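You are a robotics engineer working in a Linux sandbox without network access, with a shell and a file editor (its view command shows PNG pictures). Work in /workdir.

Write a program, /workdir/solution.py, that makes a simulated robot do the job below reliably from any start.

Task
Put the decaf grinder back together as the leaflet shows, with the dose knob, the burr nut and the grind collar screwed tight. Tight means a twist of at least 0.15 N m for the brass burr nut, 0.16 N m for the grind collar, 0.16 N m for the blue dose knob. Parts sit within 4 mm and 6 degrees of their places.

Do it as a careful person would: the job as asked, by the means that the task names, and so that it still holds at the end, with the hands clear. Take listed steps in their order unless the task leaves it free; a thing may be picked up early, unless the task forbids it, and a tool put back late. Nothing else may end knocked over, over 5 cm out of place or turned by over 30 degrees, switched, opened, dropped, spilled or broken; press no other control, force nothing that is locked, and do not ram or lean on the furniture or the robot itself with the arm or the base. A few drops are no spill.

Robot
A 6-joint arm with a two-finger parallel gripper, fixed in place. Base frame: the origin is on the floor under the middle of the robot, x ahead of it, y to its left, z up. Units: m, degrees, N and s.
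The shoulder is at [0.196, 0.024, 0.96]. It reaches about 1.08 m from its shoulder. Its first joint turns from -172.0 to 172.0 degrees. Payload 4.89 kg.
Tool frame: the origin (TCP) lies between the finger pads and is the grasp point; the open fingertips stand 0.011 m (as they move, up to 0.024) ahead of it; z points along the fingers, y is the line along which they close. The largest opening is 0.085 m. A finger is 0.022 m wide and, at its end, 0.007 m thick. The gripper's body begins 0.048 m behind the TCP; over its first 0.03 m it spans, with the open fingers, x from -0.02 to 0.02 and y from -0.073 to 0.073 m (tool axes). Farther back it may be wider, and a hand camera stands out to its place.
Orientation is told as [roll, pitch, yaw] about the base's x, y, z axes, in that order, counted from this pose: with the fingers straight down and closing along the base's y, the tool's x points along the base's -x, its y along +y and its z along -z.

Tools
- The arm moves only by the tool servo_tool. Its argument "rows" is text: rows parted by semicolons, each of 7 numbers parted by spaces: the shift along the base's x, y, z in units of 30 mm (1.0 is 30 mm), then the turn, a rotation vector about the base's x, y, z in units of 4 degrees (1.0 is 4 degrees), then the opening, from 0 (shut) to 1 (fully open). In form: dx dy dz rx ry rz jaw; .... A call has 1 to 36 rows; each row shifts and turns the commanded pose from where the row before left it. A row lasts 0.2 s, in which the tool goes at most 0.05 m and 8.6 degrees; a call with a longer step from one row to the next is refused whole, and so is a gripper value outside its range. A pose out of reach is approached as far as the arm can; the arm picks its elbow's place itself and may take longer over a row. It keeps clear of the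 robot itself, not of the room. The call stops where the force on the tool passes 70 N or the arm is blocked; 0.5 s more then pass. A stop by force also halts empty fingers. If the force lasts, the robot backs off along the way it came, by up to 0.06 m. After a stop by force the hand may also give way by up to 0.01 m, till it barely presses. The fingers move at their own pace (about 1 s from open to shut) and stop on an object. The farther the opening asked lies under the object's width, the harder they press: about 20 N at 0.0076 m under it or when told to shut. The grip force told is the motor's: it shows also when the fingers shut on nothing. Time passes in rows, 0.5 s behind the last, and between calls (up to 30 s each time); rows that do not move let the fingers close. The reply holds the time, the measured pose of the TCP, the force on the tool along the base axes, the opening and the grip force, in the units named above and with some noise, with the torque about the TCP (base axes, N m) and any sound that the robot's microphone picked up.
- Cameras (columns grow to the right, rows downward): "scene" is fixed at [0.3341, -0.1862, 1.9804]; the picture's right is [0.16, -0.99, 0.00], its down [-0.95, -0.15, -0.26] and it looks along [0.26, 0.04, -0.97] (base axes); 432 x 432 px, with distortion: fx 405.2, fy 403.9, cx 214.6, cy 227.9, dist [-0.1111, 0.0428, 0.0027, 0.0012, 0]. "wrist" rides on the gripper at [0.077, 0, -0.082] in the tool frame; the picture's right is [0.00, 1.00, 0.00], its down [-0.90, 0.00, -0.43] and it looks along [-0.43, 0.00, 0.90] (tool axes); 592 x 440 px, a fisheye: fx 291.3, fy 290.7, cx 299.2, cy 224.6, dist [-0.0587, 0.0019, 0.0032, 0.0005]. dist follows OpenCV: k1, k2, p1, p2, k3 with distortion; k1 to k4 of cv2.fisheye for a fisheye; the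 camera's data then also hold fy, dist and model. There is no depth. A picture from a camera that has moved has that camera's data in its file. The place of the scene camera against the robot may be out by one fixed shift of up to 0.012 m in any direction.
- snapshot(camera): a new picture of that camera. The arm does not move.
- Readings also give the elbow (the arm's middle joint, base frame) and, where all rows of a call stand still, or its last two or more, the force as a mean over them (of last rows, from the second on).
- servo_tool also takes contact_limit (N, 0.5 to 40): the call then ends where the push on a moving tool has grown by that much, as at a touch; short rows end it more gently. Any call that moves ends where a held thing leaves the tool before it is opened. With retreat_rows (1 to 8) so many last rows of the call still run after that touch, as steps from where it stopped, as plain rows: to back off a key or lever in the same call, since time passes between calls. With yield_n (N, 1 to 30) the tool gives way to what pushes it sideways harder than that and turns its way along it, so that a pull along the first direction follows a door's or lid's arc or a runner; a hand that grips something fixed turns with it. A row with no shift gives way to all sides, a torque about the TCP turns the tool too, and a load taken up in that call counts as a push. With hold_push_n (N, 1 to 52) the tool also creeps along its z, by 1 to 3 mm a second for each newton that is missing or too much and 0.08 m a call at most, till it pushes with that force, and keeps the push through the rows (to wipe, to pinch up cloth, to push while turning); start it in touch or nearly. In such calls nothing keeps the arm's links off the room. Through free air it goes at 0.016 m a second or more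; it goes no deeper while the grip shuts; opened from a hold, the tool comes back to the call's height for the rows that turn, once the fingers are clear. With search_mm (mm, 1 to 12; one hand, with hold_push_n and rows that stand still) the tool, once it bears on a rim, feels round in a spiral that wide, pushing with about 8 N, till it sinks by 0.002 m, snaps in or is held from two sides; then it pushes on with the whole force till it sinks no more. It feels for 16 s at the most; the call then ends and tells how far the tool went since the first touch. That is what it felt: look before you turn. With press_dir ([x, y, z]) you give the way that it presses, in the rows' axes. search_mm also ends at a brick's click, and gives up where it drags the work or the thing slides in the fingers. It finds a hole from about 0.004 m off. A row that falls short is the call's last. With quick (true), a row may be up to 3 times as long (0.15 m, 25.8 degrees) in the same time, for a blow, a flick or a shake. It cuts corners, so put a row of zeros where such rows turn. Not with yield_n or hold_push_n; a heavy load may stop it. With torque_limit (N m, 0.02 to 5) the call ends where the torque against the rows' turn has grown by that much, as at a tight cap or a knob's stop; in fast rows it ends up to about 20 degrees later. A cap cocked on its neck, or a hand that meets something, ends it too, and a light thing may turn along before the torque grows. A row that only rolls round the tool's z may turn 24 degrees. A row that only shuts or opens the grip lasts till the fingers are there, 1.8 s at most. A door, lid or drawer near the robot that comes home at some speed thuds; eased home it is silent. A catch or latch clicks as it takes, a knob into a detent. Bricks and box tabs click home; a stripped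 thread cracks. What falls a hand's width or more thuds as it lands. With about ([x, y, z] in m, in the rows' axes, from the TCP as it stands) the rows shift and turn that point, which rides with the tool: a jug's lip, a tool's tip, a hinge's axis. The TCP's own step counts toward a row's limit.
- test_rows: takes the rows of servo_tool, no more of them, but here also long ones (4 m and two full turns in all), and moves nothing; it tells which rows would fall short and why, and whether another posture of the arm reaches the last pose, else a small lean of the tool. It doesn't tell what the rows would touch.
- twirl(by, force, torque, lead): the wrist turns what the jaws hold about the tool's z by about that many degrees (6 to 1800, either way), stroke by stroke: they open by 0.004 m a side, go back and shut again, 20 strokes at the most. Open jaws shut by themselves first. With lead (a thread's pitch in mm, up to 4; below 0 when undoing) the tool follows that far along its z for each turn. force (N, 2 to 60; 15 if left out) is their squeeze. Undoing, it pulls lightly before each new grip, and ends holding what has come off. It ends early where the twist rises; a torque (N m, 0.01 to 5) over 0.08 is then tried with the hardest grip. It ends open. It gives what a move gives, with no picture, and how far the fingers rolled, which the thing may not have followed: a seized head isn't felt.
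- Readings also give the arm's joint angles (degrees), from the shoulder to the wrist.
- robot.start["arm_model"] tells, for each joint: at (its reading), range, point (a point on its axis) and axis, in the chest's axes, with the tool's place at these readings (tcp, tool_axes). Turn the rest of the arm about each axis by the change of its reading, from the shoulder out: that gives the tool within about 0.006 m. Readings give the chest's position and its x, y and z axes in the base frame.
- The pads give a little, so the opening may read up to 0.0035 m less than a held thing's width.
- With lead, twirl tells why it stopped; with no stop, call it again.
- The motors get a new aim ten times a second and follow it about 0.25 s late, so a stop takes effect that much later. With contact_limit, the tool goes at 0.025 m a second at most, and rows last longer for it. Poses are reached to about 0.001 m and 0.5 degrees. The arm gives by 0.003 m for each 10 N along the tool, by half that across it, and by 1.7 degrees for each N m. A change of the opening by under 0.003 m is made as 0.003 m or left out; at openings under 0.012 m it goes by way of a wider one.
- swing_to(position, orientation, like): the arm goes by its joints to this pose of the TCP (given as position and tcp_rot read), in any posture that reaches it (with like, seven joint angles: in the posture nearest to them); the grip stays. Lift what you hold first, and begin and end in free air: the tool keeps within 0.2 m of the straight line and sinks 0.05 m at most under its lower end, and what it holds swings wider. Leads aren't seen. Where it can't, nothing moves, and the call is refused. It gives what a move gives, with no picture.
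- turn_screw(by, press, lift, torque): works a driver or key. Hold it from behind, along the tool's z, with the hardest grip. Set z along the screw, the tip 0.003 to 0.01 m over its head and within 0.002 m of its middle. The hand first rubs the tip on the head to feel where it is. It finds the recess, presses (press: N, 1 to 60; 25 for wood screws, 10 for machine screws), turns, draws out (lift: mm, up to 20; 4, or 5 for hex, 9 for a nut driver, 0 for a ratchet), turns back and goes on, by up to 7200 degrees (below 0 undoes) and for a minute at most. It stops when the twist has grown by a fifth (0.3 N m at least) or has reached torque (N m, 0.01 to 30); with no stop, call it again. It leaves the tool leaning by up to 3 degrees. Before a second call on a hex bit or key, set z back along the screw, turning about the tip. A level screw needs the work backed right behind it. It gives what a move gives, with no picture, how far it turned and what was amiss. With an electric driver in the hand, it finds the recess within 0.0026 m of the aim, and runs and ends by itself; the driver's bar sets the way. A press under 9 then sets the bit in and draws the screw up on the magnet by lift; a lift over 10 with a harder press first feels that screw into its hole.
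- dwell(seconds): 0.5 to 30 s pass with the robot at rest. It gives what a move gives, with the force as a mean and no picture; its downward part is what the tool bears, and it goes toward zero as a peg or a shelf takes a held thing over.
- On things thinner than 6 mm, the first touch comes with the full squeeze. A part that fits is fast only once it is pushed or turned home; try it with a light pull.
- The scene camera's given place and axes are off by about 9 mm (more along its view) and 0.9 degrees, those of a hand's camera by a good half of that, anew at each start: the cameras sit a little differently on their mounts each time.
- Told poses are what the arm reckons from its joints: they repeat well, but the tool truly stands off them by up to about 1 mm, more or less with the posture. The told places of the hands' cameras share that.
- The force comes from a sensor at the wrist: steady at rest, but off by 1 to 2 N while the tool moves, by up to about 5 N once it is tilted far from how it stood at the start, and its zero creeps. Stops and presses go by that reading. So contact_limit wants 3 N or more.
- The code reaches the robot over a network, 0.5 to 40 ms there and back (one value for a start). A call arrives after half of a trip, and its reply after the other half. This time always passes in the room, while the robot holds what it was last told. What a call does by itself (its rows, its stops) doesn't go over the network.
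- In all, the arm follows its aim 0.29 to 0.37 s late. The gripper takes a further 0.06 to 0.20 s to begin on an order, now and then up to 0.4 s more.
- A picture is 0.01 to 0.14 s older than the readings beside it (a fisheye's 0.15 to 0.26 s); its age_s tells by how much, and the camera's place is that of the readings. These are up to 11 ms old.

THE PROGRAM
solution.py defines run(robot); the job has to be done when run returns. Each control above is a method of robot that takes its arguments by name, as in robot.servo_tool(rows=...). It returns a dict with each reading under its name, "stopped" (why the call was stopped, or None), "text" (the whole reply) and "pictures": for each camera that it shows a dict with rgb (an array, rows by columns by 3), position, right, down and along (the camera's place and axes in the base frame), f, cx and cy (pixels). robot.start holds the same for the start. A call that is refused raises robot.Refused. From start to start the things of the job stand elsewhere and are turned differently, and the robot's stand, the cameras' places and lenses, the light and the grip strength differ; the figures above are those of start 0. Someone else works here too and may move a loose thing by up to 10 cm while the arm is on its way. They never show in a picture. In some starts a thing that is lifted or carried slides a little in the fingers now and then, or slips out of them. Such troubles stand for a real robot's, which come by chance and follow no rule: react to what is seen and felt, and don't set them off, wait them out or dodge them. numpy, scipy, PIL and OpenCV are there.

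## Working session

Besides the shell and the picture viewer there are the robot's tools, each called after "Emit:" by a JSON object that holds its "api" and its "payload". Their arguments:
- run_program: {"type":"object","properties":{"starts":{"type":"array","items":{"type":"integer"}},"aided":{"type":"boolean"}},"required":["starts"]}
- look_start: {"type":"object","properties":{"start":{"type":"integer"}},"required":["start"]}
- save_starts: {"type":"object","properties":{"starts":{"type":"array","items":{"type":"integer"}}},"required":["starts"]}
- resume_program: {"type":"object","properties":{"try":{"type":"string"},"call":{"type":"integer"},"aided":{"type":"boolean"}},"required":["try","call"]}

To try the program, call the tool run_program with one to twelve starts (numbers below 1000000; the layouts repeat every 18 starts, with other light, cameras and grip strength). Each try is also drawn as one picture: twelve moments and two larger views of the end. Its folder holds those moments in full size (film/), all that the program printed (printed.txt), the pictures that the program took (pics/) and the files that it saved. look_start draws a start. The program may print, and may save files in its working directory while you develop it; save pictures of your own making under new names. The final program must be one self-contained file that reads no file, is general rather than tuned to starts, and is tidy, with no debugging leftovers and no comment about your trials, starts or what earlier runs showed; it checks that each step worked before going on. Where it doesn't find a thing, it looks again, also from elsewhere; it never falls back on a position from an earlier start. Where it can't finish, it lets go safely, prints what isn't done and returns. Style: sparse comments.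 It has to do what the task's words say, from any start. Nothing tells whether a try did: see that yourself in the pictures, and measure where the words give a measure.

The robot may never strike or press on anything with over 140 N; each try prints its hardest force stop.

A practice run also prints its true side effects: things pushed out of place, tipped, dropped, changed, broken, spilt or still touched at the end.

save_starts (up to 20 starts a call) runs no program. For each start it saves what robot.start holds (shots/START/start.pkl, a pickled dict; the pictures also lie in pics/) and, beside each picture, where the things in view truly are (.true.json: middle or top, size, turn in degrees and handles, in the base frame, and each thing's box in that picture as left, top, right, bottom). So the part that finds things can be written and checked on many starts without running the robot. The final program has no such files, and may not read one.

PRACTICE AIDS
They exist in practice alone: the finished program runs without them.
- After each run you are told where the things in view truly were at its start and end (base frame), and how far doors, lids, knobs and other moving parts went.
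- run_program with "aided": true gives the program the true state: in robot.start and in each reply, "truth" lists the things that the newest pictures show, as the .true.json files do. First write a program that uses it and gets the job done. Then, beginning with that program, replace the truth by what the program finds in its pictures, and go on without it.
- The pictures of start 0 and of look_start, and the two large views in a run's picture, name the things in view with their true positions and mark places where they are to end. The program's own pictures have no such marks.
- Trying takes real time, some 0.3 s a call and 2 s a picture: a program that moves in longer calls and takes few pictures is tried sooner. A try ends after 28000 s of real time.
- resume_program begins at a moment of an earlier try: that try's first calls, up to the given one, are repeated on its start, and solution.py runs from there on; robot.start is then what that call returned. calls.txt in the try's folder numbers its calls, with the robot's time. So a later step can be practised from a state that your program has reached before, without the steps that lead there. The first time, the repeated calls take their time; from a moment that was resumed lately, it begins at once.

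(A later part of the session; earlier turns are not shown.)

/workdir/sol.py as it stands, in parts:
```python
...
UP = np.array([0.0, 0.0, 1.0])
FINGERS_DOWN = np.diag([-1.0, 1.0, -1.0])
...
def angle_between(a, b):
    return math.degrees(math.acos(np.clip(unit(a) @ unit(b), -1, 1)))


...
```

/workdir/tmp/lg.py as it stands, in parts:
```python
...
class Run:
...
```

```bash
cd /workdir && cat > tmp/u10.py <<'E'
from ua import *
for n in (88,90,91,93,96):
    r=Run(f'020_start{n}')
    o=[]
    for e in r.L:
        if e['what']=='call':
            d=e['reading']; R=Rotation.from_euler('xyz',d['tcp_rot'],degrees=True).as_matrix()@FINGERS_DOWN
            a=angle_between(R[:,2],-UP)
            if a>40: o.append((round(a),d['ft_force'],round(d['finger_gap']*1000,1)))
    print(n,o[:3],o[-6:], r.L[-1]['reading']['ft_force'] if 'reading' in r.L[-1] else '')
E
python3 tmp/u10.py; grep -n "" src/70_work.py | sed -n 90,170p
```

```text
88 [(52, [-1.0, 1.3, 3.6], 25.2), (52, [-1.5, 1.6, 3.4], 25.2), (52, [-1.9, 2.1, 4.1], 25.2)] [(45, [-2.0, 1.8, 1.8], 22.1), (45, [-1.6, 1.7, 1.5], 22.1), (45, [-1.6, 1.3, 1.7], 22.1), (45, [-1.6, 1.9, 3.1], 22.1), (45, [-2.1, 2.1, 2.4], 27.5), (45, [-2.1, 1.5, 2.6], 27.5)] [-0.2, 0.5, 1.3]
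90 [(52, [-0.8, 1.9, -1.5], 25.0), (52, [-0.4, 1.8, -1.6], 25.0), (52, [-0.2, 1.1, -1.8], 25.0)] [(60, [0.5, -3.5, -1.4], 11.2), (60, [0.4, -3.3, -1.0], 11.2), (61, [-16.7, 4.1, 11.7], 11.2), (61, [0.4, -4.0, -1.0], 19.2), (61, [0.3, -3.8, -1.0], 19.2), (61, [0.4, -3.7, -1.0], 19.2)] [-1.3, 1.0, -1.1]
91 [] [] [0.1, 0.0, 0.6]
93 [] [] [0.5, 0.0, 0.0]
96 [(45, [-0.5, -0.4, 0.0], 4.3), (46, [-0.8, -0.6, -0.1], 4.3), (46, [0.2, 0.5, 0.9], 4.3)] [(45, [-0.5, -0.4, 0.0], 4.3), (46, [-0.8, -0.6, -0.1], 4.3), (46, [0.2, 0.5, 0.9], 4.3), (46, [-0.5, -0.1, 1.0], 10.9), (46, [0.0, -0.1, 0.5], 10.9), (46, [0.0, -0.3, 0.5], 10.9)] [1.0, 0.2, 1.1]
90:                views += self.views_over(OVERVIEW + shift, 0.28)
91:                self.scene.find(names, views)
92:
93:    def sight(self, name, views):
94:        """The thing as some pictures show it near its known pose; its score is no better than the newest allows."""
95:        thing = self.scene.things[name]
96:        for view in views:
97:            self.scene.unmask(view, name)
98:        found = self.scene.examine(thing, views if thing.perched or thing.kind == 'spring' else views[-1:], TRUST)
99:        newest = self.scene.rate(found, views[-1])
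100:        self.note('sight', name, score=found.score, newest=newest, pose=found.pose, old=thing.pose, up=found.perched)
101:        found.pose, found.score = found.like(thing.pose), min(found.score, 1.5 * newest)
102:        return found
103:
104:    def candidates(self, name, everywhere):
105:        """Likely finds for a thing: where it was, around there, all over the table, and where it was disbelieved."""
106:        scene, views = self.scene, []
107:        doubted = [thing for thing in scene.phantoms if thing.kind == kind_of(name)]
108:        if name in scene.things:
109:            self.last_seen[name] = scene.things[name].centre
110:            yield scene.things.pop(name)
111:        near = self.last_seen.get(name, self.hand.pose.p)
112:        for shift in (None, *SHIFTS) if everywhere else (None,):
113:            views += self.views_over(OVERVIEW + shift, 0.28) if shift else self.views_around(near)
114:            for _ in range(3):
115:                thing = scene.find_lost(name, views, TABLE if shift else scene.patch_around(near))
116:                self.note('search', name, found=thing and (thing.score, thing.pose.p, thing.pose.tilt, thing.perched))
117:                if thing is None:
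118:                    break
119:                thing.perched = True
120:                yield thing
121:                scene.phantoms.append(thing)
122:            if shift == SHIFTS[0]:
123:                yield from sorted(doubted, key=lambda thing: -thing.score)[:1]
124:
125:    def locate(self, name, everywhere=True):
126:        """Looks closely at the places where a thing may be, until one shows it; returns those pictures, or None.
127:
128:        If no place on the whole table shows it plainly, the best of them will do.
129:        """
130:        things, faint = self.scene.things, []
131:        for thing in self.candidates(name, everywhere):
132:            things[name] = thing
133:            views = self.views_of(thing, 3 if thing.perched or thing.kind == 'spring' else 1)
134:            things[name] = self.sight(name, views)
135:            if plainly_seen(things[name]):
136:                return views
137:            faint.append(things.pop(name))
138:        self.scene.phantoms.clear()
139:        best = max(faint, key=lambda thing: thing.score, default=None)
140:        if everywhere and best and best.score > (0.4 if best.kind == 'spring' else 0.2):
141:            things[name] = best
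142:            return self.views_of(best, 1)
143:        return None
144:
145:    def has_strayed(self, name, view):
146:        """Whether a picture shows the place of a thing without it."""
147:        thing = self.scene.things[name]
148:        self.scene.unmask(view, name)
149:        if view.shows(thinned(thing.corners, 100)).mean() < 0.7 or unit(view.camera.p - thing.centre)[2] < 0.7:
150:            return False
151:        score = self.scene.examine(thing, [view], TRUST).score
152:        self.note('stray', name, score=score)
153:        return score < 0.2
154:
155:    def inspect(self, name):
156:        """Finds a thing, and those of its neighbours that have been moved; returns close pictures of it."""
157:        things = self.scene.things
158:        views = self.locate(name)
159:        if views is None:
160:            raise GiveUp(f'the {name} was not found')
161:        strays = [other for other in self.scene.neighbours(name, 0.18) if self.has_strayed(other, views[-1])]
162:        for other in strays:
163:            old = things[other]
164:            self.locate(other, everywhere=False)
165:            things.setdefault(other, old)
166:        return views
167:
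168:
169:class Worker(Seeker):
170:    """Picks loose things up and sets them down."""
```

```bash
cd /workdir && wc -l src/*.py && ls tmp keep dev
```

```text
  104 src/10_base.py
  188 src/20_shapes.py
   43 src/25_parts.py
  185 src/30_view.py
   49 src/40_grinder.py
  138 src/45_find.py
  277 src/47_scene.py
   72 src/50_arm.py
   74 src/55_hand.py
  102 src/58_grip.py
  256 src/60_plan.py
  282 src/70_work.py
  247 src/80_job.py
   12 src/90_run.py
 2029 total
dev:
collect.py
drop.py
learn.py
log.py

keep:
020_start88
020_start89
020_start90
020_start91
020_start92
020_start93
020_start94
020_start95
020_start96
020_start97
020_start98
020_start99
021_start100
021_start101
021_start102
021_start103
021_start104
021_start105
021_start106
021_start107
021_start108
021_start109

tmp:
a.png
b.png
ba.py
c.png
c1.py
cal0.npy
cals.pkl
cases011.pkl
d1.py
d2.py
d3.py
d4.py
data.py
drops.py
e1.py
e2.py
e3.py
e4.py
ed.py
f1.py
f1_0.txt
f1_1.txt
f2.py
f3.py
found0.pkl
found1.pkl
g1.py
g2.py
g3.py
g3_0.txt
g3_1.txt
g4.py
gcal.pkl
gs.py
h1.py
k1.py
k2.py
k3.py
k4.py
k5.py
k6.py
lg.py
lw.py
lw2.py
meas.py
mem.py
mock.py
mont.py
mv.py
n1.py
n2.py
n3.py
n4.py
n5.py
new.txt
o.png
o0.txt
o1.txt
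o2.txt
p0.py
p1.py
s0.py
s1.py
s2.py
s3.py
s4.py
s5.npy
s5.py
s6.py
sc.py
scenes161502.pkl
scenes345789.pkl
scenes_new0.pkl
scenes_new1.pkl
show.py
slips.py
springs.pkl
src_run012
src_run013
src_run015
src_run018
src_run020
src_run021
src_v9
t1.py
t9.py
tr.py
tw.py
u1.py
u10.py
u2.py
u3.py
u4.py
u5.py
u6.py
u7.py
u8.py
u9.py
ua.py
v7.py
```

```bash
cd /workdir && cat src/10_base.py src/20_shapes.py src/25_parts.py
```

```text
"""Assembles the decaf grinder as its leaflet shows, guided by the hand camera and by touch."""
import collections
import contextlib
import functools
import itertools
import math

import cv2
import numpy as np
from scipy import ndimage, sparse
from scipy.sparse.csgraph import dijkstra
from scipy.spatial.transform import Rotation

MM = 0.001
UP = np.array([0.0, 0.0, 1.0])
FINGERS_DOWN = np.diag([-1.0, 1.0, -1.0])
LENS = np.array([0.077, 0.0, -0.082])
FULL_GAP = 0.085


class Trouble(Exception):
    """A step went wrong in a way that a new attempt may mend."""


class GiveUp(Exception):
    """The job cannot be carried on."""


def vec(x, y, z=0.0):
    return np.array([x, y, z], float)


def norm(v):
    return float(np.linalg.norm(v))


def unit(v):
    return np.asarray(v, float) / max(norm(v), 1e-12)


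def wrap(angle, period=360.0):
    return (angle + period / 2) % period - period / 2


def heading(v):
    return math.degrees(math.atan2(v[1], v[0]))


def toward(yaw):
    return vec(math.cos(math.radians(yaw)), math.sin(math.radians(yaw)))


def spin(axis, degrees):
    return cv2.Rodrigues(np.asarray(axis, float) * math.radians(degrees))[0]


def angle_between(a, b):
    return math.degrees(math.acos(np.clip(unit(a) @ unit(b), -1, 1)))


def tool_axes(yaw, lean=0.0):
    """Fingers down, the camera looking toward yaw; lean tips the fingers that way too."""
    return spin(UP, yaw) @ spin((0, 1, 0), -lean) @ FINGERS_DOWN


def thinned(items, count):
    return items[np.linspace(0, len(items) - 1, min(count, len(items))).astype(int)]


def tip_reach(gap):
    """How far the fingertips stand ahead of the TCP."""
    return float(np.interp(gap / MM, (0, 12, 25, 42, 59, 72, 85), (24.2, 24.4, 24.1, 22.3, 19.2, 15.7, 11.1))) * MM


class Pose:
    def __init__(self, p=(0, 0, 0), R=np.eye(3)):
        self.p, self.R = np.array(p, float), R

    def __call__(self, points):
        return np.asarray(points, float) @ self.R.T + self.p

    def __mul__(self, other):
        return Pose(self(other.p), self.R @ other.R)

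    def inv(self):
        return Pose(-self.p @ self.R, self.R.T)

    def moved(self, shift):
        return Pose(self.p + shift, self.R)

    def turned(self, R, about):
        return Pose(R @ (self.p - about) + about, R @ self.R)

    @property
    def yaw(self):
        return heading(self.R[:, 0])

    @property
    def axis(self):
        return self.R[:, 2]

    @property
    def tilt(self):
        return angle_between(self.axis, UP)
class Solid:
    def hull(self):
        return np.vstack([points for points, _ in self.edges(UP, 2 * MM)])


class Round(Solid):
    """A cylinder or cone about a vertical axis, with an optional bore; given in mm."""

    def __init__(self, z0, z1, r, top=None, bore=0.0, wall=None, at=(0, 0), tone=None):
        self.z0, self.z1, self.tone = z0 * MM, z1 * MM, tone
        self.at = vec(*at) * MM
        self.outer = np.array([r, r if top is None else top]) * MM
        self.inner = np.full(2, bore * MM) if wall is None else self.outer - wall * MM

    def distance(self, P):
        r, z = np.hypot(P[..., 0] - self.at[0], P[..., 1] - self.at[1]), P[..., 2]
        t = np.clip((z - self.z0) / (self.z1 - self.z0), 0, 1)
        side = r - self.outer[0] - t * (self.outer[1] - self.outer[0])
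        if self.inner.any():
            side = np.maximum(side, self.inner[0] + t * (self.inner[1] - self.inner[0]) - r)
        return signed_length(side, np.maximum(self.z0 - z, z - self.z1))

    def ring(self, r, z, step):
        a = np.linspace(0, 2 * np.pi, int(np.clip(2 * np.pi * r / step, 12, 72)), endpoint=False)
        out = np.c_[np.cos(a), np.sin(a), 0 * a]
        return self.at + z * UP + r * out, np.cross(UP, out)

    def edges(self, eye, step):
        found = [self.ring(r, z, step) for radii in (self.outer, self.inner)
                 for r, z in zip(radii, (self.z0, self.z1)) if r > 0]
        d = eye - self.at
        r_eye = self.outer[0] + (d[2] - self.z0) / (self.z1 - self.z0) * (self.outer[1] - self.outer[0])
        cosine = r_eye / max(math.hypot(d[0], d[1]), 1e-9)
        if abs(cosine) < 1:
            for side in (-1, 1):
                out = toward(heading(d) + side * math.degrees(math.acos(cosine)))
                found.append(segment(self.at + out * self.outer[0] + self.z0 * UP,
                                     self.at + out * self.outer[1] + self.z1 * UP, step))
        return found

    def skin(self, step):
        n = max(1, int((self.z1 - self.z0) / step))
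        rings = [(self.outer[0] + t * (self.outer[1] - self.outer[0]), self.z0 + t * (self.z1 - self.z0))
                 for t in (np.arange(n) + 0.5) / n]
        for k, z in enumerate((self.z0, self.z1)):
            n = max(1, int((self.outer[k] - self.inner[k]) / step))
            rings += [(self.inner[k] + t * (self.outer[k] - self.inner[k]), z) for t in (np.arange(n) + 0.5) / n]
        return np.vstack([self.ring(r, z, step)[0] for r, z in rings])


class Block(Solid):
    """A box, turned by yaw about the vertical axis; given in mm."""

    def __init__(self, xs, ys, zs, yaw=0.0, tone=None):
        self.span = np.sort(np.array([xs, ys, zs], float), axis=1) * MM
        self.R, self.tone = spin(UP, yaw), tone

    def distance(self, P):
        Q = abs(P @ self.R - self.span.mean(1)) - np.ptp(self.span, axis=1) / 2
        return signed_length(signed_length(Q[..., 0], Q[..., 1]), Q[..., 2])

    def edges(self, eye, step):
        found = []
        for k in range(3):
            for i, j in ((0, 0), (0, 1), (1, 0), (1, 1)):
                ends = np.zeros((2, 3))
                ends[:, k] = self.span[k]
                ends[:, k - 1], ends[:, k - 2] = self.span[k - 1, i], self.span[k - 2, j]
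                found.append(segment(*ends @ self.R.T, step))
        return found

    def skin(self, step):
        counts = np.maximum(1, np.ptp(self.span, axis=1) // step).astype(int)
        inner = [lo + (np.arange(n) + 0.5) / n * (hi - lo) for (lo, hi), n in zip(self.span, counts)]
        faces = [np.stack(np.meshgrid(*inner[:k], self.span[k], *inner[k + 1:]), -1).reshape(-1, 3) for k in range(3)]
        return np.vstack(faces) @ self.R.T


def signed_length(a, b):
    return np.where((a > 0) & (b > 0), np.sqrt(a * a + b * b), np.maximum(a, b))


def segment(a, b, step):
    n = max(1, int(norm(b - a) / step))
    return a + ((np.arange(n) + 0.5) / n)[:, None] * (b - a), np.tile(unit(b - a), (n, 1))


class Shape:
    """A union of rounds and blocks."""

    def __init__(self, *solids, step=2.5, clear=False):
        self.solids, self.step, self.clear = solids, step * MM, clear
        skins = [s.skin(self.step) for s in solids]
        self.skin = np.vstack(skins)
        self.tones = np.concatenate([[s.tone or ''] * len(k) for s, k in zip(solids, skins)])
        self.corners = np.vstack([p for s in solids for p, _ in s.edges(UP, self.step)])
        self.middle = (self.corners.min(0) + self.corners.max(0)) / 2
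        self.radius = np.linalg.norm(self.corners - self.middle, axis=1).max()
        self.height = self.corners[:, 2].max()
        self.seen = {}

    def distance(self, P):
        return functools.reduce(np.minimum, (s.distance(P) for s in self.solids))

    def hides(self, P, eye, margin=-0.1 * MM):
        if self.clear:
            return np.zeros(len(P), bool)
        rays = eye - P
        rays /= np.linalg.norm(rays, axis=1, keepdims=True)
        steps = np.geomspace(0.8 * MM, 2 * self.radius, 36)
        return (self.distance(np.float32(P[:, None] + steps[:, None] * rays[:, None])) < margin).any(1)

    def outline(self, eye):
        """Points and directions of the edges that show from eye."""
        P, T = map(np.vstack, zip(*[e for s in self.solids for e in s.edges(eye, self.step)]))
        shown = ~self.hides(P, eye)
        return P[shown], T[shown]

    def from_above(self, up):
        """Some of the level edges, and some points of each tone, that show from the direction up."""
        key = tuple(np.round(up, 3))
        if key not in self.seen:
            P, T = self.outline(3 * up)
            level = thinned(np.flatnonzero(abs(T @ up) < 0.7), 80)
            shown = ~self.hides(self.skin, 3 * up)
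            self.seen[key] = P[level], T[level], {tone: thinned(self.skin[shown & (self.tones == tone)], 24)
                                                  for tone in sorted(set(self.tones) - {''})}
        return self.seen[key]


@functools.cache
def finger_shape(gap_mm):
    """The gripper's fingers and links in the tool frame."""
    half, tip = gap_mm / 2, tip_reach(gap_mm * MM) / MM
    solids = [Block((-20, 20), (-40, 40), (-100, -62))]
    for s in (-1, 1):
        solids += [Block((-11, 11), (s * half, s * (half + 7)), (tip - 38, tip - 0.7)),
                   Block((-7.5, 7.5), (s * (half + 7), s * (half + 12)), (tip - 43, tip - 9)),
                   Block((-13, 13), (s * half, s * (half + 31)), (tip - 60, tip - 43)),
                   Block((-13, 13), (s * 30, s * 66), (-90, -55)),
                   Block((-19, 19), (s * min(half, 12 + 0.3 * half), s * min(half + 44, 73)), (-85, tip - 60))]
    return Shape(*solids, step=5)


@functools.cache
def hand_balls(gap_mm):
    """Centres and radii of balls that cover the hand with its camera, in the tool frame."""
    fingers = finger_shape(gap_mm)
    points = np.vstack([fingers.corners, fingers.skin[fingers.skin[:, 2] > -20 * MM]])
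    balls = np.array([(85, 0, -93, 25), (60, 0, -105, 25), (-50, 0, -95, 27), (0, 0, -100, 42), (0, 0, -130, 45)]) * MM
    return np.vstack([points, balls[:, :3]]), np.r_[np.zeros(len(points)), balls[:, 3]]


def pad_edges(gap):
    """The edges of the finger pads that the camera sees against the background, in the tool frame."""
    half, tip = gap / MM / 2, tip_reach(gap) / MM
    ends = [((-11, half + 0.3, tip - 34), (-11, half + 0.3, tip - 5)), ((-7, half, tip), (7, half, tip)),
            ((10, half + 1, tip - 1.8), (10, half + 6, tip - 1.8)),
            ((11, half + 6.8, tip - 34), (11, half + 6.8, tip - 3))]
    lines = [segment(*np.array(pair) * (MM, s * MM, MM), 1.5 * MM) for pair in ends for s in (-1, 1)]
    return tuple(map(np.vstack, zip(*lines)))


# The grinder's frame lies on the table under the tower; x points from the doser to the tower.
DOSER = vec(-120, 0) * MM
BOSS = vec(0, -69) * MM
POSTS = [toward(a) * 44 * MM for a in (0, 120, 240)]
GRINDER = Shape(
    Block((-170, 143.5), (-74, 74), (6, 15)),
    Block((55, 128), (-40, 40), (15, 45)),
    Block((-80, -50), (-22, 22), (72, 92)),
    Block((-69.5, -52), (-13.5, 13.5), (128, 150.5)),
    Block((-168, -66), (-50, -46), (15, 19)),
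    Block((-168, -66), (46, 50), (15, 19)),
    *[Block((-150, -45), (s * 27, s * 33), (53.5, 59)) for s in (-1, 1)],
    Round(15, 168, 56),
    Round(168, 171, 53.4),
    Round(171, 187.5, 53.4, bore=35.1),
    Round(171, 207, 3.5),
    Round(146, 172, 9, bore=3.6, at=(0, -69)),
    Round(84.5, 95, 47, at=(-120, 0)),
    Round(95, 108.3, 42.2, bore=40.2, at=(-120, 0)),
    Round(95, 147, 3.7, at=(-120, 0)),
    *[Round(187.5, 210.5, 2, at=p[:2] / MM) for p in POSTS], step=4)
LEAFLET_ROOM = Shape(*[Block((135 + 0.33 * z, 350), (60, 640), (z, z + 46)) for z in range(0, 275, 46)], step=60)
WALL = Shape(Block((415, 500), (-700, 700), (0, 800)), step=100)
TABLE_TOP = Shape(Block((-290, 410), (-600, 600), (-4, 0)), step=20, clear=True)
def lid_shape(r, tone):
    return Shape(Round(0, 5.3, r - 6), Round(5.3, 8, r, tone=tone), Round(8, 10.5, r, top=10.2, tone=tone),
                 Round(10.5, 28.3, 10.2, tone='dark'), step=2)


SHAPES = {
    'grinder': GRINDER,
    'leaflet': LEAFLET_ROOM,
    'wall': WALL,
    'pan': Shape(Block((-47.5, 47.5), (-44.5, 44.5), (3, 14.5), tone='dark'), Block((-43, 43), (-40, 40), (0, 3)),
                 Block((-66, -47.5), (-10.5, 10.5), (3, 26), tone='dark')),
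    'star': Shape(Round(0, 26, 10.9, bore=4), *[Block((9, 38), (-1.3, 1.3), (0, 12), a) for a in range(0, 360, 60)],
                  step=1.5),
    'sweeper': Shape(Round(0, 15.4, 10.9, bore=4.1, tone='green'),
                     *[Block((9, 36.2), (-4.3, 4.3), (0, 2.6), a, tone='green') for a in (90, 270)], step=1.5),
    'knob': Shape(Round(0, 12.5, 11.9, bore=4, tone='blue'), step=1),
    'ring': Shape(Round(0, 62, 46.8, bore=44.2), clear=True),
    'doser lid': lid_shape(49, None),
    'burr': Shape(Round(0, 11.6, 31.8), Round(11.6, 25.5, 10.9, bore=4, tone='brass'), step=1.5),
    'nut': Shape(Round(0, 12.5, 9.8, bore=4, tone='brass'), step=1),
    'spring': Shape(Round(0, 16, 5.6, tone='coil'), step=1),
    'carrier': Shape(Round(0, 25, 31.3, bore=14.8), Round(25, 53.7, 20.3, bore=14.8),
                     *[Round(20, 25, 7.7, bore=3.4, at=p[:2] / MM) for p in POSTS],
                     *[Block((30, 39), (-5.4, 5.4), (20, 25), heading(p)) for p in POSTS], step=1.5),
    'collar': Shape(Round(0, 38, 58.7, bore=21.2, tone='dark'), Round(38, 57.8, 26.9, bore=21.2, tone='dark')),
    'pin': Shape(Round(0, 22.5, 2.9), Round(22.5, 44.5, 6.6, tone='red'), step=1),
    'hopper': Shape(Round(0, 12.5, 12.8, bore=10, tone='amber'), Round(12.5, 33.5, 22.4, bore=10, tone='amber'),
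                    Round(33.5, 70.3, 22.4, top=54.7, wall=2.8, tone='amber'),
                    Round(70.3, 99.8, 54.7, wall=2.8, tone='amber')),
    'guard': Shape(Round(0, 18.8, 19.3, tone='dark'), Round(18.8, 29, 19.3, top=5.6, tone='dark'),
                   Round(29, 59.8, 5.6, tone='dark'), step=1.5),
    'hopper lid': lid_shape(56.7, 'dark'),
    'board': Shape(Block((-85, 85), (-30, 30), (0, 8), tone='wood'), Round(8, 22, 10, at=(60, 0), tone='wood'),
                   *[Round(8, 16, 1.7, at=(x, 0)) for x in (-60, -20, 20)], step=3),
    'stand': Shape(Round(0, 5, 45, tone='wood'), Round(5, 13, 19, bore=14, tone='wood'), step=3),
}

# The turn, in degrees, after which a thing looks the same again; the other things are round.
PERIODS = {'pan': 360, 'star': 60, 'sweeper': 180, 'carrier': 120, 'board': 360}
REVERSIBLE = ('knob', 'nut', 'ring', 'spring')
# The tilts, about its y, at which a thing can lie on its side.
TILTS = {'hopper': (60.5,), 'spring': (90,), 'pin': (90,), 'knob': (90,), 'nut': (90,), 'ring': (90,),
         'sweeper': (90,), 'guard': (90, 108.5)}
```

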